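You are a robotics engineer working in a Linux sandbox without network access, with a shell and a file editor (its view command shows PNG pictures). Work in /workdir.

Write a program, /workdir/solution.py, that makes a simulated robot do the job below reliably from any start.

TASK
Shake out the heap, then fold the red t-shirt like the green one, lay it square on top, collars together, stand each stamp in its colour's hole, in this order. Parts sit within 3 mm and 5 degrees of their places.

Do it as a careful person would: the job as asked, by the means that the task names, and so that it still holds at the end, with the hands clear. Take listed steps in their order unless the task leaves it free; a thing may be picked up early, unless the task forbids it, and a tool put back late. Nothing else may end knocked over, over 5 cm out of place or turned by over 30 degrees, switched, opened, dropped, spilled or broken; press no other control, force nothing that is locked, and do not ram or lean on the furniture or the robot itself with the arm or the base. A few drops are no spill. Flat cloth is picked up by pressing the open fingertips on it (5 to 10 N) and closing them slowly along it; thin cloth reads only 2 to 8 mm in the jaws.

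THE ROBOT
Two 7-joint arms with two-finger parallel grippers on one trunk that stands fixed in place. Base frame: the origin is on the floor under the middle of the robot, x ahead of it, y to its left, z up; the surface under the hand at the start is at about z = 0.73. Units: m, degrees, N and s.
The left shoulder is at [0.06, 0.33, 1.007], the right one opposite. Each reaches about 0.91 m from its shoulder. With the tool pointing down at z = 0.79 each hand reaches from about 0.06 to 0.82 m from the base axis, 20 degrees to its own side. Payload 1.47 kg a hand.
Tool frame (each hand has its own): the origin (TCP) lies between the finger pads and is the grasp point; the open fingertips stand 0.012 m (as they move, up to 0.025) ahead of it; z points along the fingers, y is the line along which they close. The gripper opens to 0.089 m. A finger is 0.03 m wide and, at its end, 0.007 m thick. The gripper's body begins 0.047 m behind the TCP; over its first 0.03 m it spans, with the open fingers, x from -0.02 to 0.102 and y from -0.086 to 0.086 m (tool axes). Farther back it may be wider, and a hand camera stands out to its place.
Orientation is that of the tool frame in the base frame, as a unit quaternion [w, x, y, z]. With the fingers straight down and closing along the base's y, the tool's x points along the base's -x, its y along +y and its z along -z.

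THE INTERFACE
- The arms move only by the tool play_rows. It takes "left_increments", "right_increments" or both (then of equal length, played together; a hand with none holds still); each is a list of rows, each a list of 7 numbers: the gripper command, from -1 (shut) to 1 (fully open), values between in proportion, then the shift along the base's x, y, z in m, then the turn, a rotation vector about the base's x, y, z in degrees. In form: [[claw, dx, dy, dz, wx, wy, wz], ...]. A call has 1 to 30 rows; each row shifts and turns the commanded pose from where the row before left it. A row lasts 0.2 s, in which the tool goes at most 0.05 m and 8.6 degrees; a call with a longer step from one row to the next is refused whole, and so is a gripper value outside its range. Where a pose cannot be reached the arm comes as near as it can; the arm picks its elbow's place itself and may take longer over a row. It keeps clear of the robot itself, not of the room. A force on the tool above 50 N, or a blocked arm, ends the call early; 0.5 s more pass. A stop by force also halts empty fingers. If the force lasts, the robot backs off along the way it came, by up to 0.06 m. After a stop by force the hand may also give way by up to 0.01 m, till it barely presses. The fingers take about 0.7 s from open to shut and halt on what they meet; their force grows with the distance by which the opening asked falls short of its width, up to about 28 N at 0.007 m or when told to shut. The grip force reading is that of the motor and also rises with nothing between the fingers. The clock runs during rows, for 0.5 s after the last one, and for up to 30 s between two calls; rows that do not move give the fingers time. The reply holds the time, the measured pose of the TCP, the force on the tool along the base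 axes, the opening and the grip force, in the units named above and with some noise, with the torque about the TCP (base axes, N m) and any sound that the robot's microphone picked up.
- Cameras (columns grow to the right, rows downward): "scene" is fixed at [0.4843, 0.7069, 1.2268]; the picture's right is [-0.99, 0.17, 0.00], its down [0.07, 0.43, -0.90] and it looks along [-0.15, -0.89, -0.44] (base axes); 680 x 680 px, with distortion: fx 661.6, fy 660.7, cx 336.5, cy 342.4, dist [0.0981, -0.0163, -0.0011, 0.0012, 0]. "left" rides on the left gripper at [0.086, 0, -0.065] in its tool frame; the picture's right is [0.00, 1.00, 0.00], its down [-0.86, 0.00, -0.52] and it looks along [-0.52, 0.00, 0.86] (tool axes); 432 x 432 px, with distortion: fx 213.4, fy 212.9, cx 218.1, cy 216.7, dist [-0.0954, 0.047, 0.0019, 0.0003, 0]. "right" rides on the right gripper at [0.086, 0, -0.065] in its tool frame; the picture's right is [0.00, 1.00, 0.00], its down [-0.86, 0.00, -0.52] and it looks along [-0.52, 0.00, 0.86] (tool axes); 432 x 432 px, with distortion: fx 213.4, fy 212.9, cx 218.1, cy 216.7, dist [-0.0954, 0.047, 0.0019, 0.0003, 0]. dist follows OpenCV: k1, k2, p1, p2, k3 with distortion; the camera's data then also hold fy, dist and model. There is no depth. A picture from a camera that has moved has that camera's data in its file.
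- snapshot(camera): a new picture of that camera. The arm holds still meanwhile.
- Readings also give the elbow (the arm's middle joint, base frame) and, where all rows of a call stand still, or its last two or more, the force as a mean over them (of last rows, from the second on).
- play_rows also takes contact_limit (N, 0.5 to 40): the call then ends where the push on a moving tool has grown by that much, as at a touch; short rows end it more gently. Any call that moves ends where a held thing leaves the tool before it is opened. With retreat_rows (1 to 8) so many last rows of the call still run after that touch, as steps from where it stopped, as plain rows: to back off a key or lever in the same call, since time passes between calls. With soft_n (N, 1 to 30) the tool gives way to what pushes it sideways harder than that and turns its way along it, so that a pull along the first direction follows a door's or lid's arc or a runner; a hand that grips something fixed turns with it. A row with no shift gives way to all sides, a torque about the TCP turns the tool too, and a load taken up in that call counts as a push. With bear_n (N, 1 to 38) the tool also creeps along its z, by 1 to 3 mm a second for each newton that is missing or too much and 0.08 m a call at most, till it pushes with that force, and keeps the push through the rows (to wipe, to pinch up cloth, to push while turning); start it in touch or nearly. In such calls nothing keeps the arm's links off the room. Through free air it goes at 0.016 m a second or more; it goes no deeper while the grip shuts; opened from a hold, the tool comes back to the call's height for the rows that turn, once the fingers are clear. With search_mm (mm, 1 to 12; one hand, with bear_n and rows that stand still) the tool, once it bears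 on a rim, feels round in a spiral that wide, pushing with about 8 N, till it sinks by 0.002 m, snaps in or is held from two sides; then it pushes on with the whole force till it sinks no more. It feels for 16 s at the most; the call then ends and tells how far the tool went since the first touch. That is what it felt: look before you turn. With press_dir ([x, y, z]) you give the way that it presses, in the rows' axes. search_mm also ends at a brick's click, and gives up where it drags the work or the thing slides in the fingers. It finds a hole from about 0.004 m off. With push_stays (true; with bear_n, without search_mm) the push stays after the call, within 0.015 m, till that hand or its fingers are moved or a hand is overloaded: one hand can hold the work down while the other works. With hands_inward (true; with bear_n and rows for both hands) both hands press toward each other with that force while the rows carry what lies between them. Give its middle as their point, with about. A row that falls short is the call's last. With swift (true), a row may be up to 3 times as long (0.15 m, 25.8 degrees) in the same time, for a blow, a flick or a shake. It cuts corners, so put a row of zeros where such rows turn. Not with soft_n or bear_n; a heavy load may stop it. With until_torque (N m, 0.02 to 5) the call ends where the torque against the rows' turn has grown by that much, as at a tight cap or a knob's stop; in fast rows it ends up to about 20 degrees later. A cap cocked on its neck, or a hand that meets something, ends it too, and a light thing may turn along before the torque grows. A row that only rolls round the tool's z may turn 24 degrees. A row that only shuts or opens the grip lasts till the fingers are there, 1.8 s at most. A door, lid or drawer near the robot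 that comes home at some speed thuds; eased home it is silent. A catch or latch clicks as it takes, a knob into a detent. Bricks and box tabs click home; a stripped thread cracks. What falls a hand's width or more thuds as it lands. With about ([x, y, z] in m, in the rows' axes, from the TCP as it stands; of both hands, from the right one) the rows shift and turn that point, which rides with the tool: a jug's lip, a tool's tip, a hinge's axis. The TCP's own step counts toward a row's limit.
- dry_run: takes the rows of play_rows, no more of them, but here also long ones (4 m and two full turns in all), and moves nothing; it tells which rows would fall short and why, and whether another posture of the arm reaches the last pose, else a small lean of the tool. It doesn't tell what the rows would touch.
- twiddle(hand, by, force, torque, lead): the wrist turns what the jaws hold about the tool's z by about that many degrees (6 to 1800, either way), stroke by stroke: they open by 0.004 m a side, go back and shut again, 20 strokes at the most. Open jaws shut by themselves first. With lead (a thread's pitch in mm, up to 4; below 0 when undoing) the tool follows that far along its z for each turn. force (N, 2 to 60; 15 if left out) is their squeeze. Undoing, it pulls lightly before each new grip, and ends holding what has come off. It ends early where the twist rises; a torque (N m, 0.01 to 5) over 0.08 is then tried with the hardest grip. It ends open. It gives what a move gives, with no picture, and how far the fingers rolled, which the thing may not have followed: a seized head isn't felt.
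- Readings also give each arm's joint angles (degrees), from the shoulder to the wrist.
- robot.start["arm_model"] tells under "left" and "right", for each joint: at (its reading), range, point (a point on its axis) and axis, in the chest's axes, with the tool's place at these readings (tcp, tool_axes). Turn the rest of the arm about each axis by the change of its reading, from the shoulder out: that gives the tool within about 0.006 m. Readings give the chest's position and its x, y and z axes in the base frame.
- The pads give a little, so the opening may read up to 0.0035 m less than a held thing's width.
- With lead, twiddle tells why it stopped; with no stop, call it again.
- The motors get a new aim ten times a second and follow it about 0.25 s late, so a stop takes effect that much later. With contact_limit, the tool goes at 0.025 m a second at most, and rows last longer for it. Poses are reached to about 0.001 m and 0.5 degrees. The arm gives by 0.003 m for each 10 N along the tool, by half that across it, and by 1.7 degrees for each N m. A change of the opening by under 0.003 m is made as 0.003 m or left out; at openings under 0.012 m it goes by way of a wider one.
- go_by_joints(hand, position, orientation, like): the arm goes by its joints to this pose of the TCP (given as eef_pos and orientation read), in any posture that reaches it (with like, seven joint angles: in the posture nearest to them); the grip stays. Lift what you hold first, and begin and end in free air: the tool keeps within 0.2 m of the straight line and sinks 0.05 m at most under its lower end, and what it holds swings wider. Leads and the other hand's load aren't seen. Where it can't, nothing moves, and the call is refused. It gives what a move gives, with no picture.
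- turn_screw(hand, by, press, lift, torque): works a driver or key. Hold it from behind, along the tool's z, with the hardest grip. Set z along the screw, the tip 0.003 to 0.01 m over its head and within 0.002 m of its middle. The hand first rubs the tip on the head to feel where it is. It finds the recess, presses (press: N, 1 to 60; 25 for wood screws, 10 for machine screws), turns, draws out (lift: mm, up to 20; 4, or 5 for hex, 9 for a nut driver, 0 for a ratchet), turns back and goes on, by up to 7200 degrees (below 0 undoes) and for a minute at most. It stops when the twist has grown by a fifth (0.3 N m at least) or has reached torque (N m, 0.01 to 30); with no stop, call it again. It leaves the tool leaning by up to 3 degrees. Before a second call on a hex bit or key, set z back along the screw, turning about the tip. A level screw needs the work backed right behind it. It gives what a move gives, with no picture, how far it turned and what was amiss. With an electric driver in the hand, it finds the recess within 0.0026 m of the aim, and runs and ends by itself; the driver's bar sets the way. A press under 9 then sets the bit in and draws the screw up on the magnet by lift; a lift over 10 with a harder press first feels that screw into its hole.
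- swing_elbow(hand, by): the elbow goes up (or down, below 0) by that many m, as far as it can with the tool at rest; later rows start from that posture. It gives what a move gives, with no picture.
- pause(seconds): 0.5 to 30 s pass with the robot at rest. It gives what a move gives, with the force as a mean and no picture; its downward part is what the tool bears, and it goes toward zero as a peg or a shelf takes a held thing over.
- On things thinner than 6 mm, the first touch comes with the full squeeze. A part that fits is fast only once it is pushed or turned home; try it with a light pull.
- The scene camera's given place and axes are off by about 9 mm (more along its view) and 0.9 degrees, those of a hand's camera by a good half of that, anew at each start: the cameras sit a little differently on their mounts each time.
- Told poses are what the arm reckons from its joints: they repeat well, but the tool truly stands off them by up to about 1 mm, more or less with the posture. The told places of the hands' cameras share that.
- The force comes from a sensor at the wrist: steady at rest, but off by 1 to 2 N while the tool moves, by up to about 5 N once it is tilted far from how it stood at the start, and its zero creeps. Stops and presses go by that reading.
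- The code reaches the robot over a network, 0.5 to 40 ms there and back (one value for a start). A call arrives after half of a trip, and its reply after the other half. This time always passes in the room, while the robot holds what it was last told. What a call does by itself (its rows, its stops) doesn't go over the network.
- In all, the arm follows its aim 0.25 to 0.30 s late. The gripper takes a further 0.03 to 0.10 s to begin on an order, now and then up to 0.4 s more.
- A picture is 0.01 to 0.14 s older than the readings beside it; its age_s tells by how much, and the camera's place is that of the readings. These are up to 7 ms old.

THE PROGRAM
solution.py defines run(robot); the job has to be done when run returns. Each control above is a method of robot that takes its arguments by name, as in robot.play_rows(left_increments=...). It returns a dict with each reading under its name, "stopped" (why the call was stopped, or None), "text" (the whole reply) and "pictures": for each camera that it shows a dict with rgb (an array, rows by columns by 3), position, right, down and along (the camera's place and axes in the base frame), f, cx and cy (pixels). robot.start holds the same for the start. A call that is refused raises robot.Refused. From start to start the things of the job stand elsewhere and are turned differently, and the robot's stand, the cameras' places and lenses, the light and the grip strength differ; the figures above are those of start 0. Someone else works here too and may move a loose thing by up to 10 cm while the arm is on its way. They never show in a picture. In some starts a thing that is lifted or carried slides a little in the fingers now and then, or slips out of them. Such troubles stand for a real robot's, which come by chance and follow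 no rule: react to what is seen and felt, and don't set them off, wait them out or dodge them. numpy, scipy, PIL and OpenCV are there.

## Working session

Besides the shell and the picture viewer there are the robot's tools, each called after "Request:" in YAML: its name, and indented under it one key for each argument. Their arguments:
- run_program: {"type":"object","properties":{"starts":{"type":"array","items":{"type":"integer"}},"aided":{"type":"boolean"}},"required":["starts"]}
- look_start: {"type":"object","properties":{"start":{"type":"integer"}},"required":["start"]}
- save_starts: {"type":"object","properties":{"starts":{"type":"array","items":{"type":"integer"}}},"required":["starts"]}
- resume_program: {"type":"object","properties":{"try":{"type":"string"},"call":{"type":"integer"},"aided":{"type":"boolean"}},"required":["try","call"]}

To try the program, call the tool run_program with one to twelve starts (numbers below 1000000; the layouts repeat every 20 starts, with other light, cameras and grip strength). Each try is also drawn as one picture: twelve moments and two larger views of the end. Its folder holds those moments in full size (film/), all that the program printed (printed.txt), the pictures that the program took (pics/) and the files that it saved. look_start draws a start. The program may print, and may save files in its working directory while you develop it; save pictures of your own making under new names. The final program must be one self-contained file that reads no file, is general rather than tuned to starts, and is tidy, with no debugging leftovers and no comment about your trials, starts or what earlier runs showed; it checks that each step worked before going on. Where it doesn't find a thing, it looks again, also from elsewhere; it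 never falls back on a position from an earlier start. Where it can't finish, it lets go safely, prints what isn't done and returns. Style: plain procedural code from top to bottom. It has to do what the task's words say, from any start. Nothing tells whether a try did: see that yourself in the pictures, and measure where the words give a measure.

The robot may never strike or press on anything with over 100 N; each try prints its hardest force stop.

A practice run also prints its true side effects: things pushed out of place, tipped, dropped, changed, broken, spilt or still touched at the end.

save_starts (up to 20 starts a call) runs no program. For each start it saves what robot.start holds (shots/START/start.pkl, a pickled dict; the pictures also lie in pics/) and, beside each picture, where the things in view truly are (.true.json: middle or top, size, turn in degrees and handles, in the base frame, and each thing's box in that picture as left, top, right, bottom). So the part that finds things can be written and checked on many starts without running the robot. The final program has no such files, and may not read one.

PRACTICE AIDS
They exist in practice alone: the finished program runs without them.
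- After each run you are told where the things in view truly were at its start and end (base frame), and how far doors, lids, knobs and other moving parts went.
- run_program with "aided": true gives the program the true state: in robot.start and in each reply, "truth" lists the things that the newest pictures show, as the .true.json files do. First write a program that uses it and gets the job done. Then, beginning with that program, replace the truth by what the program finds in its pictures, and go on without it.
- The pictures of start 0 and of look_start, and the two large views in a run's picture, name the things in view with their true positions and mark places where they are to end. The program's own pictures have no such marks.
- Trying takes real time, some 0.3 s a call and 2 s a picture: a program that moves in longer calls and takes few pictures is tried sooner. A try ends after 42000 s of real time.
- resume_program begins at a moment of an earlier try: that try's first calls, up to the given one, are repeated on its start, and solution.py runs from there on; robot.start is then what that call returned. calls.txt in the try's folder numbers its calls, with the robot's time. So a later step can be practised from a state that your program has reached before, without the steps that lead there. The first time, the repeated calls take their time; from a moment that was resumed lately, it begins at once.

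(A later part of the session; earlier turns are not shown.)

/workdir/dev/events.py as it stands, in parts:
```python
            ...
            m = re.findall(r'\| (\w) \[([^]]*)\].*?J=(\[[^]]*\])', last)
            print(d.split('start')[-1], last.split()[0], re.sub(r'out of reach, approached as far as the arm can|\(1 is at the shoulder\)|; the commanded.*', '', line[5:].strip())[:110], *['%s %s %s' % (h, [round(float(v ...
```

```bash
cd /workdir; grep -v "SNAP\|look\|TRUE" runs/023_start110/log.txt | awk '/stamp blue/{p=1} p' | cut -c1-250 | head -70; grep "stamp blue\|close look" runs/023_start110/log.txt | cut -c1-250
```

```text
  * stamp blue (array([ 0.5231, -0.325 ]), array([ 0.9298,  0.3682, -0.    ])) 0.039 [  0.5231  -0.325    0.837  201.603  -13.9464  -5.5226   0.036 ] [ 0.5052  0.0274  0.757  63.7725  6.6291 13.4557  0.036 ] [ 51.  17. -52. 117.  17.  54. -31.]
#101 go_by_joints n=0 t=655.8 dt=1.8 real=1 | r [ 0.5602 -0.3105  0.8897] w=0.0376 F=[0.2, 1.1, -0.8] J=[48, 16, -49, 116, 15, 54, -30]
#102 play_rows n=4 t=657.2 dt=1.4 real=1 | r [ 0.5605 -0.3106  0.8375] w=0.0376 F=[-0.4, 0.5, -0.8] J=[44, 22, -45, 119, 21, 47, -34]
  * match blue [0.7, 0.65, 0.63]
#104 play_rows n=2 t=658.2 dt=1.0 real=1 | r [ 0.5605 -0.3101  0.8706] w=0.0376 F=[-0.1, 0.8, -0.5] J=[46, 18, -47, 118, 16, 51, -31]
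#105 go_by_joints n=0 t=659.9 dt=1.7 real=1 | r [ 0.5199 -0.2694  1.1208] w=0.0376 F=[0.3, 0.9, -0.3] J=[19, -2, -11, 94, 0, 88, 8]
#106 play_rows n=1 t=661.1 dt=1.2 real=1 | r [ 0.52   -0.2695  1.1204] w=0.0884 F=[0.2, 0.9, -0.1] J=[19, -2, -11, 94, 0, 88, 8]
#107 go_by_joints n=0 t=663.1 dt=2.0 real=1 | r [ 0.3106 -0.1625  1.0885] w=0.0884 F=[1.1, 1.5, 0.0] J=[-27, -63, 32, 137, 38, 89, -38]
#108 play_rows n=2 t=664.0 dt=0.9 real=0 | r [ 0.3105 -0.1622  1.0891] w=0.0884 F=[0.8, 1.3, 0.2] J=[-27, -63, 32, 136, 38, 89, -38]
#110 go_by_joints n=0 t=666.8 dt=2.8 real=1 | r [ 0.5192 -0.27    1.12  ] w=0.0884 F=[0.3, 0.8, -0.6] J=[4, -2, 4, 94, 0, 88, 7]
#111 go_by_joints n=0 t=669.2 dt=2.4 real=1 | r [ 0.5392 -0.2644  1.0643] w=0.0884 F=[0.3, 0.7, 0.9] J=[-62, -24, 59, 116, 26, 64, -19]
#112 play_rows n=2 t=670.1 dt=0.9 real=0 | r [ 0.5391 -0.2645  1.0648] w=0.0884 F=[0.3, 0.8, 0.3] J=[-62, -24, 59, 116, 26, 64, -19]
#114 go_by_joints n=0 t=672.3 dt=2.2 real=1 | r [ 0.5198 -0.2696  1.1192] w=0.0884 F=[0.0, 1.1, -0.6] J=[3, -2, 4, 94, 0, 88, 7]
  * match blue [0.63, 0.83, 0.8]
#115 go_by_joints n=0 t=675.2 dt=2.9 real=1 | r [ 0.4611 -0.326   0.8456] w=0.0884 F=[0.1, 1.0, 0.2] J=[-53, -15, 58, 153, 30, 22, -22]
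#116 play_rows n=2 t=676.2 dt=1.0 real=0 | r [ 0.461  -0.3259  0.8455] w=0.0884 F=[0.3, 0.9, 0.1] J=[-53, -15, 58, 153, 30, 22, -22]
#118 play_rows n=2 t=677.2 dt=1.0 real=1 | r [ 0.461  -0.3254  0.8706] w=0.0884 F=[0.1, 0.9, 0.0] J=[-49, -20, 53, 152, 32, 29, -24]
#119 go_by_joints n=0 t=679.1 dt=1.9 real=1 | r [ 0.5203 -0.2693  1.1202] w=0.0884 F=[0.2, 0.8, -0.1] J=[3, -2, 4, 94, 0, 88, 8]
  * match blue [0.65, 0.78, 0.78]
  * stamps ['blue'] {'blue': (array([ 0.5234, -0.3257]), array([ 0.9298,  0.368 , -0.    ]))}
  * stamp blue (array([ 0.5234, -0.3257]), array([ 0.9298,  0.368 , -0.    ])) 0.039 [  0.5234  -0.3257   0.837  201.5941 -13.9472  -5.5204   0.036 ] [ 0.5052  0.028   0.757  63.8212  6.6176 13.4613  0.036 ] [ 51.  17. -52. 116.  17.  54. -31.]
#120 play_rows n=1 t=680.6 dt=1.5 real=4 | r [ 0.5201 -0.2702  1.1203] w=0.0356 F=[0.1, 0.7, 0.0] J=[3, -2, 4, 94, 0, 88, 7]
#121 go_by_joints n=0 t=682.4 dt=1.8 real=1 | r [ 0.5606 -0.3112  0.8903] w=0.0356 F=[0.2, 0.7, -0.5] J=[48, 16, -49, 116, 15, 54, -30]
#122 play_rows n=4 t=683.7 dt=1.3 real=1 | r [ 0.5609 -0.3109  0.8367] w=0.0356 F=[0.4, 0.7, -0.7] J=[45, 22, -45, 119, 21, 47, -34]
  * match blue [0.71, 0.64, 0.63]
#124 play_rows n=2 t=684.8 dt=1.1 real=0 | r [ 0.5604 -0.3113  0.8701] w=0.0356 F=[0.1, 0.7, -0.3] J=[46, 18, -47, 118, 17, 51, -31]
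#125 go_by_joints n=0 t=686.5 dt=1.7 real=1 | r [ 0.5203 -0.2691  1.1203] w=0.0356 F=[0.4, 0.4, -0.1] J=[18, -2, -10, 94, 0, 88, 8]
#126 play_rows n=1 t=687.7 dt=1.2 real=1 | r [ 0.5202 -0.27    1.1201] w=0.0888 F=[0.3, 0.5, -0.3] J=[18, -2, -11, 94, 0, 88, 8]
#127 go_by_joints n=0 t=689.6 dt=1.9 real=1 | r [ 0.3106 -0.1622  1.0886] w=0.0888 F=[1.3, 1.7, 0.5] J=[-27, -63, 32, 137, 38, 89, -39]
#128 play_rows n=2 t=690.6 dt=1.0 real=0 | r [ 0.3105 -0.1619  1.0893] w=0.0888 F=[1.1, 1.2, 0.7] J=[-27, -63, 32, 137, 38, 89, -39]
#130 go_by_joints n=0 t=693.4 dt=2.8 real=1 | r [ 0.5202 -0.2699  1.1202] w=0.0888 F=[0.1, 0.5, -0.7] J=[5, -2, 2, 94, 0, 88, 7]
#131 go_by_joints n=0 t=695.7 dt=2.3 real=1 | r [ 0.5397 -0.2643  1.0646] w=0.0888 F=[0.1, 1.3, 0.2] J=[-62, -24, 59, 116, 26, 64, -19]
#132 play_rows n=2 t=696.7 dt=1.0 real=0 | r [ 0.5397 -0.2646  1.0649] w=0.0888 F=[0.3, 1.2, 0.5] J=[-62, -24, 59, 116, 26, 64, -19]
#134 go_by_joints n=0 t=698.8 dt=2.1 real=1 | r [ 0.5195 -0.2702  1.1195] w=0.0888 F=[-0.1, 0.8, -0.3] J=[2, -2, 5, 94, 0, 88, 7]
  * match blue [0.62, 0.82, 0.79]
#135 go_by_joints n=0 t=701.8 dt=3.0 real=1 | r [ 0.4608 -0.3258  0.8448] w=0.0888 F=[0.5, 1.0, 0.4] J=[-53, -14, 57, 153, 30, 22, -22]
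#136 play_rows n=2 t=702.7 dt=0.9 real=0 | r [ 0.4607 -0.3258  0.8448] w=0.0888 F=[0.2, 1.0, 0.5] J=[-53, -14, 57, 153, 30, 22, -22]
#138 play_rows n=2 t=703.7 dt=1.0 real=0 | r [ 0.4611 -0.3256  0.8702] w=0.0888 F=[0.3, 1.6, 0.2] J=[-50, -20, 53, 152, 32, 29, -24]
#139 go_by_joints n=0 t=705.6 dt=1.9 real=1 | r [ 0.5207 -0.2701  1.12  ] w=0.0888 F=[0.0, 0.6, 0.0] J=[2, -2, 5, 94, 0, 88, 7]
  * match blue [0.6, 0.78, 0.79]
  * stamps ['blue'] {'blue': (array([ 0.5233, -0.3254]), array([ 0.9316,  0.3635, -0.    ]))}
  * stamp blue (array([ 0.5233, -0.3254]), array([ 0.9316,  0.3635, -0.    ])) 0.0311 [  0.5233  -0.3254   0.837  -68.6856   5.4523 -13.974    0.072 ] [   0.5055    0.0279    0.757  -206.2056  -13.4582    6.6239    0.072 ] [  88.   23.  -87.  127.   
#140 play_rows n=1 t=707.0 dt=1.4 real=1 | r [ 0.5207 -0.2701  1.1198] w=0.0721 F=[0.1, 0.7, -0.3] J=[2, -2, 5, 94, 0, 88, 7]
#141 go_by_joints n=0 t=710.3 dt=3.3 real=2 | r [ 0.5086 -0.2885  0.8901] w=0.0721 F=[0.4, 0.5, -0.7] J=[88, 19, -86, 127, 24, 54, -124]
#142 play_rows n=4 t=711.6 dt=1.3 real=1 | r [ 0.5092 -0.2885  0.8373] w=0.0721 F=[0.4, 0.6, -0.3] J=[75, 23, -71, 130, 30, 46, -128]
  * match blue [0.27, 0.71, 0.68]
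#144 play_rows n=2 t=712.7 dt=1.1 real=0 | r [ 0.5085 -0.2882  0.8699] w=0.0721 F=[0.2, 0.9, -0.6] J=[82, 20, -80, 129, 26, 51, -125]
#145 go_by_joints n=0 t=716.0 dt=3.3 real=2 | r [ 0.5199 -0.2697  1.1199] w=0.0721 F=[0.2, 0.6, -0.8] J=[22, -2, -14, 94, 0, 88, 8]
#146 play_rows n=1 t=717.1 dt=1.1 real=1 | r [ 0.5203 -0.2699  1.1203] w=0.0888 F=[0.3, 0.5, -0.5] J=[22, -2, -14, 94, 0, 88, 8]
#147 go_by_joints n=0 t=718.9 dt=1.8 real=1 | r [ 0.3696 -0.1227  1.0952] w=0.0888 F=[0.6, 0.7, -0.1] J=[-20, -32, 39, 118, 20, 85, -19]
#148 play_rows n=2 t=719.8 dt=0.9 real=0 | r [ 0.3698 -0.1229  1.0959] w=0.0888 F=[0.6, 0.9, -0.1] J=[-19, -32, 39, 118, 20, 85, -19]
#150 go_by_joints n=0 t=722.2 dt=2.4 real=1 | r [ 0.5202 -0.2685  1.1198] w=0.0888 F=[0.6, 0.5, -0.5] J=[5, -2, 3, 94, 0, 88, 8]
#151 go_by_joints n=0 t=724.5 dt=2.3 real=1 | r [ 0.5392 -0.2636  1.0643] w=0.0888 F=[0.6, 0.9, 0.7] J=[-62, -24, 59, 116, 26, 64, -19]
#152 play_rows n=2 t=726.3 dt=1.8 real=1 | r [ 0.5391 -0.264   1.065 ] w=0.0888 F=[0.7, 1.4, 0.2] J=[-62, -24, 59, 116, 26, 64, -20]
#154 go_by_joints n=0 t=728.4 dt=2.1 real=1 | r [ 0.5205 -0.2702  1.1203] w=0.0888 F=[0.5, 0.8, -0.6] J=[8, -2, -1, 94, 0, 88, 7]
  * match blue [0.63, 0.81, 0.79]
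#155 go_by_joints n=0 t=730.5 dt=2.1 real=1 | r [ 0.4604 -0.3259  0.8448] w=0.0888 F=[0.7, 1.0, 0.6] J=[-53, -14, 58, 153, 30, 22, -22]
#156 play_rows n=2 t=731.5 dt=1.0 real=0 | r [ 0.4606 -0.3258  0.8451] w=0.0888 F=[0.6, 1.2, 0.5] J=[-53, -14, 58, 153, 30, 22, -21]
#158 play_rows n=2 t=732.5 dt=1.0 real=0 | r [ 0.4607 -0.3261  0.8706] w=0.0888 F=[0.6, 1.0, 0.2] J=[-50, -20, 53, 152, 32, 29, -23]
#159 go_by_joints n=0 t=734.4 dt=1.9 real=1 | r [ 0.5197 -0.2698  1.1195] w=0.0888 F=[0.3, 0.7, -0.4] J=[4, -2, 3, 94, 0, 88, 7]
  * match blue [0.65, 0.78, 0.78]
  * stamps ['blue'] {'blue': (array([ 0.5237, -0.3257]), array([ 0.9306,  0.3659, -0.    ]))}
  * stamp blue (array([ 0.5237, -0.3257]), array([ 0.9306,  0.3659, -0.    ])) 0.039 [  0.5237  -0.3257   0.837  201.4638 -13.9597  -5.4887   0.036 ] [ 0.505   0.0281  0.757  63.8377  6.6137 13.4632  0.036 ] [ 51.  17. -52. 116.  17.  54. -31.]
#160 play_rows n=1 t=735.9 dt=1.5 real=1 | r [ 0.52   -0.2697  1.12  ] w=0.036 F=[0.2, 0.6, -0.7] J=[4, -2, 3, 94, 0, 88, 7]
#161 go_by_joints n=0 t=737.6 dt=1.7 real=1 | r [ 0.5609 -0.3115  0.8895] w=0.036 F=[0.1, 0.7, -0.9] J=[48, 16, -49, 116, 15, 54, -30]
#162 play_rows n=4 t=739.0 dt=1.4 real=1 | r [ 0.5608 -0.311   0.8368] w=0.036 F=[0.6, 0.4, -0.3] J=[44, 22, -44, 119, 21, 47, -34]
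  * match blue [0.71, 0.64, 0.63]
#164 play_rows n=2 t=740.0 dt=1.0 real=0 | r [ 0.5609 -0.3115  0.8705] w=0.036 F=[0.6, 0.3, -0.5] J=[46, 18, -46, 118, 16, 51, -31]
#165 go_by_joints n=0 t=741.7 dt=1.7 real=1 | r [ 0.52   -0.2701  1.1202] w=0.036 F=[0.3, 0.1, -0.2] J=[16, -2, -9, 94, 0, 88, 8]
#166 play_rows n=1 t=743.1 dt=1.4 real=1 | r [ 0.5202 -0.2699  1.1204] w=0.0888 F=[0.4, 0.3, -0.3] J=[16, -2, -9, 94, 0, 88, 8]
  * close look (array([ 0.5694, -0.1873]), array([0., 0., 1.]))
  * close look (array([ 0.6291, -0.1541]), array([0., 0., 1.]))
  * close look (array([ 0.673 , -0.3748]), array([0., 0., 1.]))
  * close look (array([ 0.6844, -0.1516]), array([0., 0., 1.]))
  * close look (array([ 0.6127, -0.2214]), array([0., 0., 1.]))
  * stamp blue (array([ 0.5231, -0.325 ]), array([ 0.9298,  0.3682, -0.    ])) 0.039 [  0.5231  -0.325    0.837  201.603  -13.9464  -5.5226   0.036 ] [ 0.5052  0.0274  0.757  63.7725  6.6291 13.4557  0.036 ] [ 51.  17. -52. 117.  17.  54. -31.]
  * close look (array([ 0.5263, -0.3239]), array([0., 0., 1.]))
  * stamp blue (array([ 0.5234, -0.3257]), array([ 0.9298,  0.368 , -0.    ])) 0.039 [  0.5234  -0.3257   0.837  201.5941 -13.9472  -5.5204   0.036 ] [ 0.5052  0.028   0.757  63.8212  6.6176 13.4613  0.036 ] [ 51.  17. -52. 116.  17.  54. -31.]
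  * close look (array([ 0.5262, -0.3238]), array([0., 0., 1.]))
  * stamp blue (array([ 0.5233, -0.3254]), array([ 0.9316,  0.3635, -0.    ])) 0.0311 [  0.5233  -0.3254   0.837  -68.6856   5.4523 -13.974    0.072 ] [   0.5055    0.0279    0.757  -206.2056  -13.4582    6.6239    0.072 ] [  88.   23.  -87.  127.   
  * close look (array([ 0.5305, -0.3387]), array([0.5555, 0.8315, 0.    ]))
  * stamp blue (array([ 0.5237, -0.3257]), array([ 0.9306,  0.3659, -0.    ])) 0.039 [  0.5237  -0.3257   0.837  201.4638 -13.9597  -5.4887   0.036 ] [ 0.505   0.0281  0.757  63.8377  6.6137 13.4632  0.036 ] [ 51.  17. -52. 116.  17.  54. -31.]
  * close look (array([ 0.5266, -0.3237]), array([0., 0., 1.]))
  * stamp blue (array([ 0.5233, -0.3256]), array([ 0.9313,  0.3643, -0.    ])) 0.031 [  0.5233  -0.3256   0.837  -68.6331   5.4651 -13.969    0.072 ] [   0.5051    0.028     0.757  -206.1775  -13.4615    6.6173    0.072 ] [  88.   23.  -87.  127.   2
  * close look (array([ 0.5304, -0.3394]), array([0.5517, 0.834 , 0.    ]))
  * stamp blue (array([ 0.5235, -0.3256]), array([ 0.9329,  0.3602, -0.    ])) 0.039 [  0.5235  -0.3256   0.837  201.1147 -13.9929  -5.4036   0.036 ] [ 0.5048  0.0283  0.757  63.8631  6.6078 13.4662  0.036 ] [ 51.  17. -52. 116.  17.  54. -31.]
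  * close look (array([ 0.5263, -0.3237]), array([0., 0., 1.]))
  * stamp blue (array([ 0.5234, -0.3253]), array([ 0.9331,  0.3596, -0.    ])) 0.0312 [  0.5234  -0.3253   0.837  -68.9235   5.3942 -13.9965   0.072 ] [   0.5052    0.0282    0.757  -206.1626  -13.4632    6.6138    0.072 ] [  87.   23.  -86.  127.   
  * close look (array([ 0.5307, -0.3391]), array([0.5576, 0.8301, 0.    ]))
  * stamp blue (array([ 0.5235, -0.3256]), array([ 0.9312,  0.3645, -0.    ])) 0.039 [  0.5235  -0.3256   0.837  201.3771 -13.968   -5.4676   0.036 ] [ 0.505   0.0282  0.757  63.8473  6.6115 13.4643  0.036 ] [ 51.  17. -52. 116.  17.  54. -31.]
  * close look (array([ 0.5261, -0.3239]), array([0., 0., 1.]))
  * stamp blue (array([ 0.5234, -0.3255]), array([ 0.933 ,  0.3599, -0.    ])) 0.0311 [  0.5234  -0.3255   0.837  -68.9073   5.3982 -13.995    0.072 ] [   0.5052    0.0282    0.757  -206.1712  -13.4622    6.6158    0.072 ] [  87.   23.  -86.  127.   
  * close look (array([ 0.5306, -0.339 ]), array([0.5491, 0.8358, 0.    ]))
  * stamp blue (array([ 0.5301, -0.3229]), array([-0.9343, -0.3565,  0.    ])) 0.039 [   0.5273   -0.3155    0.837  -249.1163    5.3471  -14.0146    0.072 ] [   0.5052    0.028     0.757  -206.1816   13.461    -6.6183    0.072 ] [ 71.  14. -70. 127. 
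  * close look (array([ 0.5198, -0.3146]), array([ 0.9984, -0.0561, -0.    ]))
  * stamp blue (array([ 0.5234, -0.3255]), array([ 0.9308,  0.3656, -0.    ])) 0.039 [  0.5234  -0.3255   0.837  201.4426 -13.9618  -5.4835   0.036 ] [ 0.5054  0.0277  0.757  63.7834  6.6265 13.457   0.036 ] [ 51.  17. -52. 116.  17.  54. -31.]
  * close look (array([ 0.5264, -0.3242]), array([0., 0., 1.]))
  * stamp blue (array([ 0.5235, -0.3255]), array([ 0.9307,  0.3657, -0.    ])) 0.0311 [  0.5235  -0.3255   0.837  -68.5506   5.4852 -13.9611   0.072 ] [   0.5055    0.028     0.757  -206.1997  -13.4589    6.6225    0.072 ] [  88.   23.  -87.  127.   
  * close look (array([ 0.5306, -0.339 ]), array([0.5458, 0.8379, 0.    ]))
  * stamp blue (array([ 0.5236, -0.3256]), array([ 0.93  ,  0.3676, -0.    ])) 0.039 [  0.5236  -0.3256   0.837  201.5659 -13.9499  -5.5136   0.036 ] [ 0.505   0.028   0.757  63.8333  6.6148 13.4627  0.036 ] [ 51.  17. -52. 116.  17.  54. -31.]
  * close look (array([ 0.5264, -0.3237]), array([0., 0., 1.]))
  * stamp blue (array([ 0.53  , -0.3229]), array([-0.9338, -0.3579,  0.    ])) 0.0213 [ 0.5375 -0.32    0.837  20.97   14.0065  5.3682  0.036 ] [ 0.5053  0.0279  0.757  63.806   6.6212 13.4596  0.036 ] [ 86.  23. -91. 129.  28.  55. 137.]
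  * close look (array([ 0.5132, -0.3291]), array([0., 0., 1.]))
  * stamp blue (array([ 0.53  , -0.3232]), array([-0.93  , -0.3674,  0.    ])) 0.0384 [   0.527    -0.3158    0.837  -248.4417    5.5117  -13.9507    0.072 ] [   0.5054    0.0282    0.757  -206.1774   13.4615   -6.6173    0.072 ] [ 71.  13. -70. 127.
  * close look (array([ 0.52  , -0.3147]), array([ 0.9984, -0.0567, -0.    ]))
  * stamp blue (array([ 0.5238, -0.3256]), array([ 0.9311,  0.3648, -0.    ])) 0.0312 [  0.5238  -0.3256   0.837  -68.602    5.4727 -13.966    0.072 ] [   0.5052    0.0281    0.757  -206.1698  -13.4624    6.6155    0.072 ] [  87.   23.  -86.  127.   
  * close look (array([ 0.5305, -0.3392]), array([0.5491, 0.8357, 0.    ]))
  * stamp blue (array([ 0.5235, -0.3257]), array([ 0.9322,  0.362 , -0.    ])) 0.039 [  0.5235  -0.3257   0.837  201.2209 -13.9829  -5.4295   0.036 ] [ 0.505   0.0281  0.757  63.8417  6.6128 13.4637  0.036 ] [ 51.  17. -52. 116.  17.  54. -31.]
  * close look (array([ 0.5263, -0.3238]), array([0., 0., 1.]))
  * stamp blue (array([ 0.5235, -0.3257]), array([ 0.93  ,  0.3675, -0.    ])) 0.0311 [  0.5235  -0.3257   0.837  -68.4375   5.5127 -13.9503   0.072 ] [   0.5053    0.028     0.757  -206.1903  -13.46      6.6203    0.072 ] [  88.   23.  -87.  127.   
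  * close look (array([ 0.5305, -0.3385]), array([0.5542, 0.8324, 0.    ]))
  * stamp blue (array([ 0.5236, -0.3254]), array([ 0.9315,  0.3639, -0.    ])) 0.039 [  0.5236  -0.3254   0.837  201.3372 -13.9718  -5.4578   0.036 ] [ 0.5054  0.0282  0.757  63.8186  6.6182 13.461   0.036 ] [ 51.  17. -52. 116.  17.  54. -31.]
  * close look (array([ 0.5265, -0.3241]), array([0., 0., 1.]))
  * stamp blue (array([ 0.5237, -0.3257]), array([ 0.9304,  0.3666, -0.    ])) 0.0311 [  0.5237  -0.3257   0.837  -68.4918   5.4995 -13.9555   0.072 ] [   0.5052    0.0278    0.757  -206.1942  -13.4596    6.6212    0.072 ] [  87.   23.  -86.  127.   
  * close look (array([ 0.5308, -0.3391]), array([0.5525, 0.8335, 0.    ]))
  * stamp blue (array([ 0.5297, -0.3231]), array([-0.9347, -0.3555,  0.    ])) 0.0209 [ 0.5372 -0.3203  0.837  20.8225 14.0203  5.3321  0.036 ] [ 0.5048  0.028   0.757  63.8375  6.6138 13.4632  0.036 ] [ 87.  23. -91. 129.  28.  55. 137.]
  * close look (array([ 0.5136, -0.329 ]), array([0., 0., 1.]))
  * stamp blue (array([ 0.5298, -0.3231]), array([-0.9338, -0.3578,  0.    ])) 0.0387 [   0.5269   -0.3156    0.837  -249.036     5.3667  -14.0071    0.072 ] [   0.5055    0.0279    0.757  -206.2069   13.4581   -6.6242    0.072 ] [ 71.  13. -70. 127.
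  * close look (array([ 0.5196, -0.3147]), array([ 0.9984, -0.0571, -0.    ]))
  * stamp blue (array([ 0.5234, -0.3256]), array([ 0.9301,  0.3673, -0.    ])) 0.039 [  0.5234  -0.3256   0.837  201.5491 -13.9515  -5.5095   0.036 ] [ 0.5054  0.0281  0.757  63.8097  6.6203 13.46    0.036 ] [ 51.  17. -52. 116.  17.  54. -31.]
  * close look (array([ 0.5263, -0.3238]), array([0., 0., 1.]))
  * stamp blue (array([ 0.5298, -0.3231]), array([-0.9333, -0.359 ,  0.    ])) 0.0211 [ 0.5373 -0.3202  0.837  21.0418 13.9998  5.3857  0.036 ] [ 0.5051  0.0279  0.757  63.8187  6.6182 13.461   0.036 ] [ 87.  23. -91. 129.  28.  55. 137.]
  * close look (array([ 0.5133, -0.3293]), array([0., 0., 1.]))
```

```bash
cd /workdir; grep -h "^   >" runs/*/log.txt | sed 's/[-0-9.]\+/N/g' | cut -c1-140 | sort | uniq -c | sort -rn | head -30; echo; for d in runs/*; do n=$(grep -c "\* stamp " $d/log.txt 2>/dev/null); [ "${n:-0}" -gt 0 ] && echo -n "${d#runs/}:$n "; done
```

```text
   1214    > stops so far: N
    761    > stopped in row N (right hand): the force on the tool changed by as much as was asked; the commanded pose now lies on the row's line, as
    418    > stopped in row N (left hand): the force on the tool changed by as much as was asked; the commanded pose now lies on the row's line, as 
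    290    > hardest press of base, trunk or arm so far: N N
     65    > the right tool went since the first touch: [N, N, N]
     56    > stops so far: N, the hardest at N N
     55    > the right forearm leant on something, up to N N
     43    > stopped in row N (right hand): it sank and bears again, or is held from two sides; the commanded pose is now the measured one
     37    > right hand out of reach, approached as far as the arm can: row N (row N: the arm is stretched; short by N m and N degrees)
     30    > stopped in row N (right hand): the arm was blocked (forearm on something outside); the commanded pose is now the measured one
     24    > stopped in row N (right hand): the held thing left the tool; the commanded pose is now the measured one
     19    > right hand out of reach, approached as far as the arm can: row N (row N: joint N at its end (N is at the shoulder); short by N m and N 
     13    > left hand out of reach, approached as far as the arm can: row N (row N: the arm is stretched; short by N m and N degrees)
     12    > right hand out of reach, approached as far as the arm can: row N
     12    > left hand out of reach, approached as far as the arm can: row N
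      6    > left hand out of reach, approached as far as the arm can: row N (row N: the arm would meet the other arm; short by N m and N degrees)
      5    > stopped in row N (right hand): the arm was blocked (arm near the robot's body); the commanded pose is now the measured one
      5    > stopped in row N (left hand): the force on the tool passed its limit at N N (the readings are from after the stop) (hand on the other a
      5    > right hand out of reach, approached as far as the arm can: row N (row N: joint N, N at its end (N is at the shoulder); short by N m and
      5    > heard: thud
      4    > stopped in row N (right hand): the arm was blocked; the commanded pose is now the measured one
      4    > stopped in row N (left hand): the held thing left the tool; the commanded pose is now the measured one
      3    > stopped in row N (right hand): the force on the tool passed its limit at N N (the readings are from after the stop) (hand on the other 
      2    > stopped in row N (right hand): the force on the tool changed by as much as was asked (hand on the other arm); the commanded pose now li
      2    > stopped in row N (left hand): the force on the tool changed by as much as was asked (hand on the other arm); the commanded pose now lie
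      1    > the right upper arm leant on something, up to N N
      1    > stopped in row N (right hand): the arm was blocked (upper arm on something outside); the commanded pose is now the measured one
      1    > stopped (right hand): the arm was blocked; the commanded pose is now the measured one
      1    > stopped (right hand): the arm was blocked (forearm on something outside); the commanded pose is now the measured one
      1    > right hand out of reach, approached as far as the arm can: row N (row N: the arm would meet the robot's body; short by N m and N degree

007_start0:6 007_start1:7 007_start2:7 007_start3:4 007_start4:5 007_start5:4 008_start15:4 008_start9:5 009_start0:8 009_start1:7 009_start10:6 009_start13:7 009_start15:6 009_start2:7 009_start4:7 009_start5:6 009_start6:7 009_start7:7 009_start8:6 009_start9:7 010_start22:8 010_start26:9 010_start27:8 010_start29:20 010_start32:6 010_start34:18 010_start53:6 010_start8:5 011_start0:6 011_start1:20 011_start10:12 011_start13:6 011_start2:6 011_start3:6 011_start4:6 011_start5:6 011_start6:6 011_start7:6 011_start8:18 011_start9:13 012_start18:11 012_start19:6 012_start20:7 013_start0:6 013_start18:6 013_start3:6 013_start6:28 013_start7:7 013_start8:29 013_start9:9 014_start41:12 014_start42:6 014_start54:6 014_start73:6 015_start60:6 015_start63:6 015_start65:7 015_start66:6 015_start69:8 015_start72:7 020_start80:9 020_start87:6 020_start88:9 020_start91:6 023_start110:29 
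```

```bash
cd /workdir; grep -B3 "held thing left\|heard: thud" runs/0{09,1,2}*/log.txt | grep "play_rows\|left the\|thud" | sed 's/; the commanded.*//; s/J=.*//' | cut -c6-190 | head -70; for d in runs/020_start80 runs/020_start88 runs/015_start69; do echo $d; grep "\* stamp \|close look\|depth\|\* stamps\|> " $d/log.txt | awk '/\* stamps/{p=1} p' | cut -c1-130 | grep -v "stops so far\|changed by as"; done
```

```text
009_start8/log.txt-#102 play_rows n=16 t=186.6 dt=2.3 real=2 | r [ 0.5171 -0.2687  0.8605] w=0.0 F=[-0.4, -0.2, -0.3] 
009_start8/log.txt:   > stopped in row 9 (right hand): the held thing left the tool
010_start27/log.txt-#94 play_rows n=4 t=185.7 dt=2.8 real=2 | r [ 0.6364 -0.1399  0.782 ] w=0.0444 F=[0.3, -0.8, 0.4] 
010_start27/log.txt-#95 play_rows n=1 t=186.9 dt=1.2 real=1 | r [ 0.6365 -0.1398  0.7821] w=0.022 F=[0.1, -0.7, 0.4] 
010_start27/log.txt-#96 play_rows n=14 t=188.2 dt=1.3 real=1 | r [ 0.5949 -0.1394  0.8608] w=0.0 F=[1.0, -1.0, 0.1] 
010_start27/log.txt:   > stopped in row 5 (right hand): the held thing left the tool
010_start27/log.txt-#122 play_rows n=4 t=230.9 dt=2.7 real=2 | r [ 0.6744 -0.4023  0.7818] w=0.0444 F=[-0.4, -1.2, 1.1] 
010_start27/log.txt-#123 play_rows n=1 t=232.1 dt=1.2 real=1 | r [ 0.6744 -0.4022  0.782 ] w=0.022 F=[-0.6, -1.1, 1.0] 
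010_start27/log.txt-#124 play_rows n=17 t=233.4 dt=1.3 real=1 | r [ 0.6494 -0.3791  0.8604] w=0.0 F=[-0.8, -1.7, 1.2] 
010_start27/log.txt:   > stopped in row 5 (right hand): the held thing left the tool
010_start29/log.txt-#97 play_rows n=5 t=189.5 dt=1.6 real=2 | r [ 0.526  -0.1309  0.8597] w=0.0221 F=[-1.0, -0.6, -0.5] 
010_start29/log.txt-#98 play_rows n=5 t=191.2 dt=1.7 real=1 | r [ 0.5262 -0.1312  0.8599] w=0.0496 F=[-0.9, -0.4, -0.4] 
010_start29/log.txt:   > heard: thud
010_start34/log.txt-#155 play_rows n=4 t=309.4 dt=2.8 real=2 | r [ 0.65   -0.1267  0.7822] w=0.0439 F=[-0.7, 0.3, -0.6] 
010_start34/log.txt-#156 play_rows n=1 t=310.6 dt=1.2 real=1 | r [ 0.65   -0.1268  0.7822] w=0.0221 F=[-0.8, 0.3, -0.5] 
010_start34/log.txt-#157 play_rows n=12 t=312.7 dt=2.1 real=2 | r [ 0.4974 -0.1249  0.8598] w=0.0 F=[-1.1, 0.6, -0.5] 
010_start34/log.txt:   > stopped in row 9 (right hand): the held thing left the tool
011_start1/log.txt-#243 play_rows n=4 t=436.5 dt=2.8 real=31 | r [ 0.5734 -0.2789  0.7811] w=0.044 F=[-0.1, 0.6, 0.3] 
011_start1/log.txt-#244 play_rows n=1 t=437.7 dt=1.2 real=17 | r [ 0.5743 -0.279   0.7821] w=0.0221 F=[-0.2, 0.7, 0.3] 
011_start1/log.txt-#245 play_rows n=25 t=440.9 dt=3.2 real=43 | r [ 0.4907 -0.0544  0.8601] w=0.0 F=[-0.3, 0.6, 0.0] 
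011_start1/log.txt:   > stopped in row 13 (right hand): the held thing left the tool
011_start1/log.txt-#297 play_rows n=4 t=543.4 dt=2.8 real=25 | r [ 0.6103 -0.4086  0.7823] w=0.0437 F=[0.1, 0.5, -0.3] 
011_start1/log.txt-#298 play_rows n=1 t=544.6 dt=1.2 real=10 | r [ 0.6104 -0.4084  0.7825] w=0.0216 F=[0.0, 0.6, -0.2] 
011_start1/log.txt-#299 play_rows n=30 t=547.6 dt=3.0 real=28 | r [ 0.5994 -0.1333  0.8594] w=0.0 F=[-0.1, 0.5, -0.4] 
011_start1/log.txt:   > stopped in row 12 (right hand): the held thing left the tool
011_start1/log.txt-#355 play_rows n=4 t=642.0 dt=2.8 real=28 | r [ 0.6156 -0.2335  0.7573] w=0.0364 F=[0.0, 0.4, 0.1] 
011_start1/log.txt-#356 play_rows n=1 t=643.1 dt=1.1 real=10 | r [ 0.6156 -0.2334  0.7572] w=0.0216 F=[0.0, 0.4, 0.1] 
011_start1/log.txt-#357 play_rows n=19 t=644.6 dt=1.5 real=13 | r [ 0.6081 -0.1786  0.8595] w=0.0 F=[0.2, 0.5, 0.1] 
011_start1/log.txt:   > heard: thud
011_start1/log.txt:   > stopped in row 5 (right hand): the held thing left the tool
011_start10/log.txt-#235 play_rows n=4 t=428.5 dt=2.8 real=2 | r [ 0.5718 -0.1935  0.7818] w=0.0441 F=[-0.3, -0.4, 0.2] 
011_start10/log.txt-#236 play_rows n=1 t=429.7 dt=1.2 real=1 | r [ 0.5718 -0.1934  0.782 ] w=0.0217 F=[-0.6, -0.1, 0.0] 
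011_start10/log.txt-#237 play_rows n=22 t=431.7 dt=2.0 real=2 | r [ 0.5687 -0.0634  0.8597] w=0.0 F=[-0.8, -0.5, 0.2] 
011_start10/log.txt:   > stopped in row 7 (right hand): the held thing left the tool
011_start10/log.txt-#319 play_rows n=4 t=578.9 dt=2.8 real=2 | r [ 0.684  -0.1531  0.7819] w=0.0437 F=[-0.6, -0.4, 0.1] 
011_start10/log.txt-#320 play_rows n=1 t=580.1 dt=1.2 real=2 | r [ 0.6839 -0.153   0.7822] w=0.0217 F=[-0.9, -0.5, -0.1] 
011_start10/log.txt-#321 play_rows n=17 t=581.7 dt=1.6 real=2 | r [ 0.6319 -0.0979  0.8608] w=0.0 F=[-0.8, -0.8, 0.1] 
011_start10/log.txt:   > stopped in row 6 (right hand): the held thing left the tool
011_start8/log.txt-#296 play_rows n=23 t=560.5 dt=2.4 real=2 | r [ 0.5533 -0.0708  0.86  ] w=0.0 F=[-0.5, -0.9, -0.7] 
011_start8/log.txt:   > stopped in row 10 (right hand): the held thing left the tool
011_start8/log.txt-#315 play_rows n=22 t=590.8 dt=1.6 real=1 | r [ 0.6474 -0.1762  0.8598] w=0.0 F=[-0.2, -0.9, -0.6] 
011_start8/log.txt:   > stopped in row 5 (right hand): the held thing left the tool
011_start9/log.txt-#209 play_rows n=4 t=382.0 dt=2.9 real=2 | r [ 0.6603 -0.3804  0.782 ] w=0.0437 F=[0.4, 0.7, -0.2] 
011_start9/log.txt-#210 play_rows n=1 t=383.1 dt=1.1 real=1 | r [ 0.6602 -0.3802  0.7816] w=0.0221 F=[0.3, 0.6, 0.2] 
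011_start9/log.txt-#211 play_rows n=27 t=387.6 dt=4.5 real=5 | r [ 0.3734 -0.0556  0.8602] w=0.0 F=[0.6, 0.3, 0.0] 
011_start9/log.txt:   > stopped in row 20 (right hand): the held thing left the tool
012_start11/log.txt-#218 play_rows n=4 t=421.5 dt=1.6 real=18 | l [0.341  0.0506 0.7601] w=0.0359 F=[0.5, 0.7, 0.4] 
012_start11/log.txt-#219 play_rows n=5 t=422.6 dt=1.1 real=34 | l [0.3409 0.0509 0.7624] w=0.0 F=[0.3, 0.4, 0.5] 
012_start11/log.txt:   > stopped in row 4 (left hand): the held thing left the tool
012_start18/log.txt-#299 play_rows n=3 t=576.1 dt=2.8 real=2 | r [ 0.6792 -0.2784  0.7817] w=0.0436 F=[-0.1, 0.4, 0.1] 
012_start18/log.txt-#300 play_rows n=1 t=577.3 dt=1.2 real=2 | r [ 0.6793 -0.2785  0.7818] w=0.0216 F=[-0.1, 0.6, 0.2] 
012_start18/log.txt-#301 play_rows n=19 t=580.5 dt=3.2 real=3 | r [ 0.5304 -0.0532  0.8598] w=0.0 F=[0.0, 0.9, 0.1] 
012_start18/log.txt:   > stopped in row 13 (right hand): the held thing left the tool
012_start18/log.txt-#346 play_rows n=5 t=655.9 dt=3.8 real=3 | r [0.5051 0.0195 0.7565] w=0.0396 F=[-0.2, -0.9, -0.6] 
012_start18/log.txt-#347 play_rows n=1 t=657.1 dt=1.2 real=1 | r [0.5051 0.0196 0.7567] w=0.022 F=[-0.1, -0.9, -0.4] 
012_start18/log.txt-#348 play_rows n=22 t=658.7 dt=1.6 real=2 | r [0.4956 0.0219 0.8594] w=0.0 F=[-0.4, -1.3, -0.6] 
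012_start18/log.txt:   > stopped in row 6 (right hand): the held thing left the tool
012_start20/log.txt-#235 play_rows n=3 t=455.7 dt=2.8 real=2 | r [ 0.5864 -0.362   0.7821] w=0.0435 F=[-0.3, -0.1, 0.5] 
012_start20/log.txt-#236 play_rows n=1 t=456.9 dt=1.2 real=1 | r [ 0.5863 -0.362   0.7822] w=0.0219 F=[-0.3, -0.2, 0.1] 
012_start20/log.txt-#237 play_rows n=26 t=458.6 dt=1.7 real=2 | r [ 0.5865 -0.2587  0.8607] w=0.0 F=[0.2, -0.5, 0.2] 
012_start20/log.txt:   > heard: thud
012_start20/log.txt:   > stopped in row 7 (right hand): the held thing left the tool
013_start1/log.txt-#210 play_rows n=4 t=392.6 dt=1.6 real=7 | l [0.3496 0.0685 0.7584] w=0.0364 F=[-1.4, 1.1, 6.0] 
013_start1/log.txt-#211 play_rows n=5 t=394.4 dt=1.8 real=21 | l [0.3479 0.0692 0.7672] w=0.0 F=[-0.5, 0.1, -0.2] 
013_start1/log.txt:   > stopped in row 5 (left hand): the held thing left the tool
013_start8/log.txt-#321 play_rows n=3 t=622.0 dt=2.8 real=1 | r [ 0.5587 -0.2754  0.782 ] w=0.0445 F=[0.1, -0.4, -0.2] 
013_start8/log.txt-#322 play_rows n=1 t=623.2 dt=1.2 real=1 | r [ 0.5587 -0.2753  0.7821] w=0.0216 F=[-0.1, -0.3, -0.1] 
013_start8/log.txt-#323 play_rows n=23 t=626.1 dt=2.9 real=2 | r [ 0.4903 -0.0559  0.8598] w=0.0 F=[-0.2, -0.4, -0.2] 
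013_start8/log.txt:   > stopped in row 13 (right hand): the held thing left the tool
013_start9/log.txt-#249 play_rows n=3 t=482.9 dt=2.7 real=2 | r [ 0.6596 -0.3792  0.7816] w=0.0443 F=[0.3, 0.5, 0.2] 
runs/020_start80
  * stamps ['purple', 'blue', 'green', 'yellow', 'orange', 'red'] {'purple': (array([ 0.5528, -0.2598]), array([0., 0., 1.])), 'bl
  * stamp purple (array([ 0.5528, -0.2598]), array([0., 0., 1.])) 0.0176 [  0.5528  -0.2598   0.837  150.     -10.3923   6.       
  * close look (array([ 0.5533, -0.2603]), array([0., 0., 1.]))
  * depth 0.0004
  * stamp blue (array([ 0.5878, -0.3629]), array([0., 0., 1.])) 0.0248 [  0.5878  -0.3629   0.837  315.       8.4853  -8.4853   0.
  * close look (array([ 0.5874, -0.363 ]), array([0., 0., 1.]))
  * depth 0.018
   > the right tool went since the first touch: [-0.0048, 0.0003, -0.018]
   > stopped in row 6 (right hand): it sank and bears again, or is held from two sides; the commanded pose is now the measured one
  * depth 0.0001
  * stamps ['green', 'yellow', 'orange', 'red'] {'green': (array([ 0.6016, -0.1875]), array([0., 0., 1.])), 'yellow': (array([ 0.6
  * stamp green (array([ 0.6016, -0.1875]), array([0., 0., 1.])) 0.0346 [  0.6016  -0.1875   0.837  270.      -0.     -12.       0
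  * close look (array([ 0.6021, -0.188 ]), array([0., 0., 1.]))
  * depth -0.0001
  * stamp yellow (array([ 0.6666, -0.2862]), array([0., 0., 1.])) 0.0395 [  0.6666  -0.2862   0.837  120.      -6.      10.3923   
  * close look (array([ 0.6675, -0.2878]), array([0., 0., 1.]))
  * depth -0.0001
  * stamp orange (array([ 0.6277, -0.0994]), array([0., 0., 1.])) 0.0413 [  0.6277  -0.0994   0.837  180.     -12.       0.       
  * close look (array([ 0.6293, -0.0992]), array([0., 0., 1.]))
   > heard: thud
   > stopped in row 13 (right hand): the held thing left the tool; the commanded pose is now the measured one
  * stamps ['orange', 'red'] {'orange': (array([ 0.4823, -0.0133]), array([ 0.9931, -0.1172, -0.    ])), 'red': (array([ 0.6813, -
  * stamp red (array([ 0.6813, -0.2197]), array([0., 0., 1.])) 0.0396 [  0.6813  -0.2197   0.837  150.      -0.       0.       0.0
  * close look (array([ 0.6824, -0.2202]), array([0., 0., 1.]))
  * depth 0.0156
  * depth 0.0001
  * stamps ['orange'] {'orange': (array([ 0.482 , -0.0135]), array([ 0.993, -0.118, -0.   ]))}
  * stamp orange (array([ 0.482 , -0.0135]), array([ 0.993, -0.118, -0.   ])) 0.0413 [ 0.482  -0.0135  0.837  -6.7786  0.     -0. 
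  * close look (array([ 0.4863, -0.0134]), array([ 0.993 , -0.1184, -0.    ]))
  * stamps ['orange'] {'orange': (array([0.5123, 0.026 ]), array([-0.454, -0.891, -0.   ]))}
  * stamp orange (array([0.5123, 0.026 ]), array([-0.454, -0.891, -0.   ])) 0.0103 [   0.5073    0.0162    0.837  -116.9978   27.2
  * close look (array([0.512, 0.025]), array([-0.4525, -0.8918, -0.    ]))
  * stamps ['orange'] {'orange': (array([ 0.3328, -0.0126]), array([0., 0., 1.]))}
  * stamp orange (array([ 0.3328, -0.0126]), array([0., 0., 1.])) 0.035 [  0.3328  -0.0126   0.837  225.      -8.4853  -8.4853   0
  * close look (array([ 0.3335, -0.0115]), array([0., 0., 1.]))
  * depth 0.0
  * stamps [] {}
runs/020_start88
  * stamps ['purple', 'blue', 'green', 'yellow', 'orange', 'red'] {'purple': (array([ 0.5675, -0.1695]), array([0., 0., 1.])), 'bl
  * stamp purple (array([ 0.5675, -0.1695]), array([0., 0., 1.])) 0.0159 [  0.5675  -0.1695   0.837  165.     -11.5911   3.1058   
  * close look (array([ 0.5676, -0.1702]), array([0., 0., 1.]))
  * depth -0.0001
  * stamp blue (array([ 0.5582, -0.2735]), array([0., 0., 1.])) 0.0239 [  0.5582  -0.2735   0.837  180.     -12.       0.       0.
  * close look (array([ 0.5583, -0.2734]), array([0., 0., 1.]))
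   > stopped in row 12 (right hand): the held thing left the tool; the commanded pose is now the measured one
  * stamps ['blue', 'green', 'yellow', 'orange', 'red'] {'blue': (array([ 0.5439, -0.0983]), array([-0.4409, -0.8976, -0.    ])), 
  * stamp green (array([ 0.6672, -0.2258]), array([0., 0., 1.])) 0.0331 [  0.6672  -0.2258   0.837  225.      -8.4853  -8.4853   0
  * close look (array([ 0.6676, -0.2258]), array([0., 0., 1.]))
  * depth -0.0002
  * stamp yellow (array([ 0.6231, -0.3856]), array([0., 0., 1.])) 0.0373 [  0.6231  -0.3856   0.837  270.      -0.     -12.       
  * close look (array([ 0.6239, -0.3834]), array([0., 0., 1.]))
  * depth -0.0001
  * stamp orange (array([ 0.6096, -0.1057]), array([0., 0., 1.])) 0.0403 [  0.6096  -0.1057   0.837  180.     -12.       0.       
  * close look (array([ 0.6117, -0.1053]), array([0., 0., 1.]))
  * depth -0.0002
  * stamp red (array([ 0.5975, -0.2631]), array([0., 0., 1.])) 0.0403 [  0.5975  -0.2631   0.837  180.      -0.       0.       0.0
  * close look (array([ 0.5991, -0.2627]), array([0., 0., 1.]))
  * depth 0.0003
  * stamp blue (array([ 0.5439, -0.0983]), array([-0.4409, -0.8976, -0.    ])) 0.0403 [   0.5474   -0.0911    0.837  -116.1607   -
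  * close look (array([ 0.5424, -0.1016]), array([-0.4556, -0.8902, -0.    ]))
  * stamps ['blue'] {'blue': (array([0.5041, 0.0199]), array([-0.4456, -0.8952, -0.    ]))}
  * stamp blue (array([0.5041, 0.0199]), array([-0.4456, -0.8952, -0.    ])) 0.0103 [   0.4992    0.01      0.837  -116.4645   26.
  * close look (array([0.5035, 0.0191]), array([-0.4535, -0.8912, -0.    ]))
  * stamps ['blue'] {'blue': (array([ 0.3287, -0.0091]), array([0., 0., 1.]))}
  * stamp blue (array([ 0.3287, -0.0091]), array([0., 0., 1.])) 0.0403 [  0.3287  -0.0091   0.837  120.      -0.       0.       0.
  * close look (array([ 0.3297, -0.009 ]), array([0., 0., 1.]))
  * depth 0.0
  * stamps [] {}
runs/015_start69
  * stamps ['purple', 'blue', 'green', 'yellow', 'orange', 'red'] {'purple': (array([ 0.5597, -0.1894]), array([0., 0., 1.])), 'bl
  * stamp purple (array([ 0.5597, -0.1894]), array([0., 0., 1.])) 0.0158 [  0.5597  -0.1894   0.837  165.     -11.5911   3.1058   
  * close look (array([ 0.5602, -0.1903]), array([0., 0., 1.]))
  * depth 0.0
  * stamp blue (array([ 0.6584, -0.3805]), array([0., 0., 1.])) 0.0249 [  0.6584  -0.3805   0.837  210.     -10.3923  -6.       0.
  * close look (array([ 0.6584, -0.3802]), array([0., 0., 1.]))
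  * depth -0.0007
  * stamp green (array([ 0.6011, -0.1363]), array([0., 0., 1.])) 0.0334 [  0.6011  -0.1363   0.837  105.      -3.1058  11.5911   0
  * close look (array([ 0.5983, -0.1284]), array([0., 0., 1.]))
  * depth 0.0181
   > the right tool went since the first touch: [-0.0065, 0.0007, -0.0009]
  * depth 0.0171
  * stamps ['green', 'yellow', 'orange', 'red'] {'green': (array([ 0.5974, -0.1357]), array([0., 0., 1.])), 'yellow': (array([ 0.5
  * stamp green (array([ 0.5974, -0.1357]), array([0., 0., 1.])) 0.03 [  0.5974  -0.1357   0.837  285.       3.1058 -11.5911   0.0
  * close look (array([ 0.5981, -0.1358]), array([0., 0., 1.]))
  * depth -0.0004
  * stamp yellow (array([ 0.5457, -0.2635]), array([0., 0., 1.])) 0.0393 [  0.5457  -0.2635   0.837  240.      -6.     -10.3923   
  * close look (array([ 0.5477, -0.2627]), array([0., 0., 1.]))
   > stopped in row 10 (right hand): the held thing left the tool; the commanded pose is now the measured one
  * stamps ['yellow', 'orange', 'red'] {'yellow': (array([ 0.5463, -0.0994]), array([0., 0., 1.])), 'orange': (array([ 0.612 , -0.
  * stamp yellow (array([ 0.5463, -0.0994]), array([0., 0., 1.])) 0.0359 [  0.5463  -0.0994   0.837  195.     -11.5911  -3.1058   
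  * close look (array([ 0.548, -0.099]), array([0., 0., 1.]))
  * depth -0.0002
  * stamp orange (array([ 0.612 , -0.1815]), array([0., 0., 1.])) 0.0411 [  0.612   -0.1815   0.837  180.     -12.       0.       
  * close look (array([ 0.6137, -0.1819]), array([0., 0., 1.]))
  * depth -0.0006
  * stamp red (array([ 0.6485, -0.2562]), array([0., 0., 1.])) 0.0411 [  0.6485  -0.2562   0.837  180.      -0.       0.       0.0
  * close look (array([ 0.6499, -0.256 ]), array([0., 0., 1.]))
  * depth -0.0001
  * stamps [] {}
```

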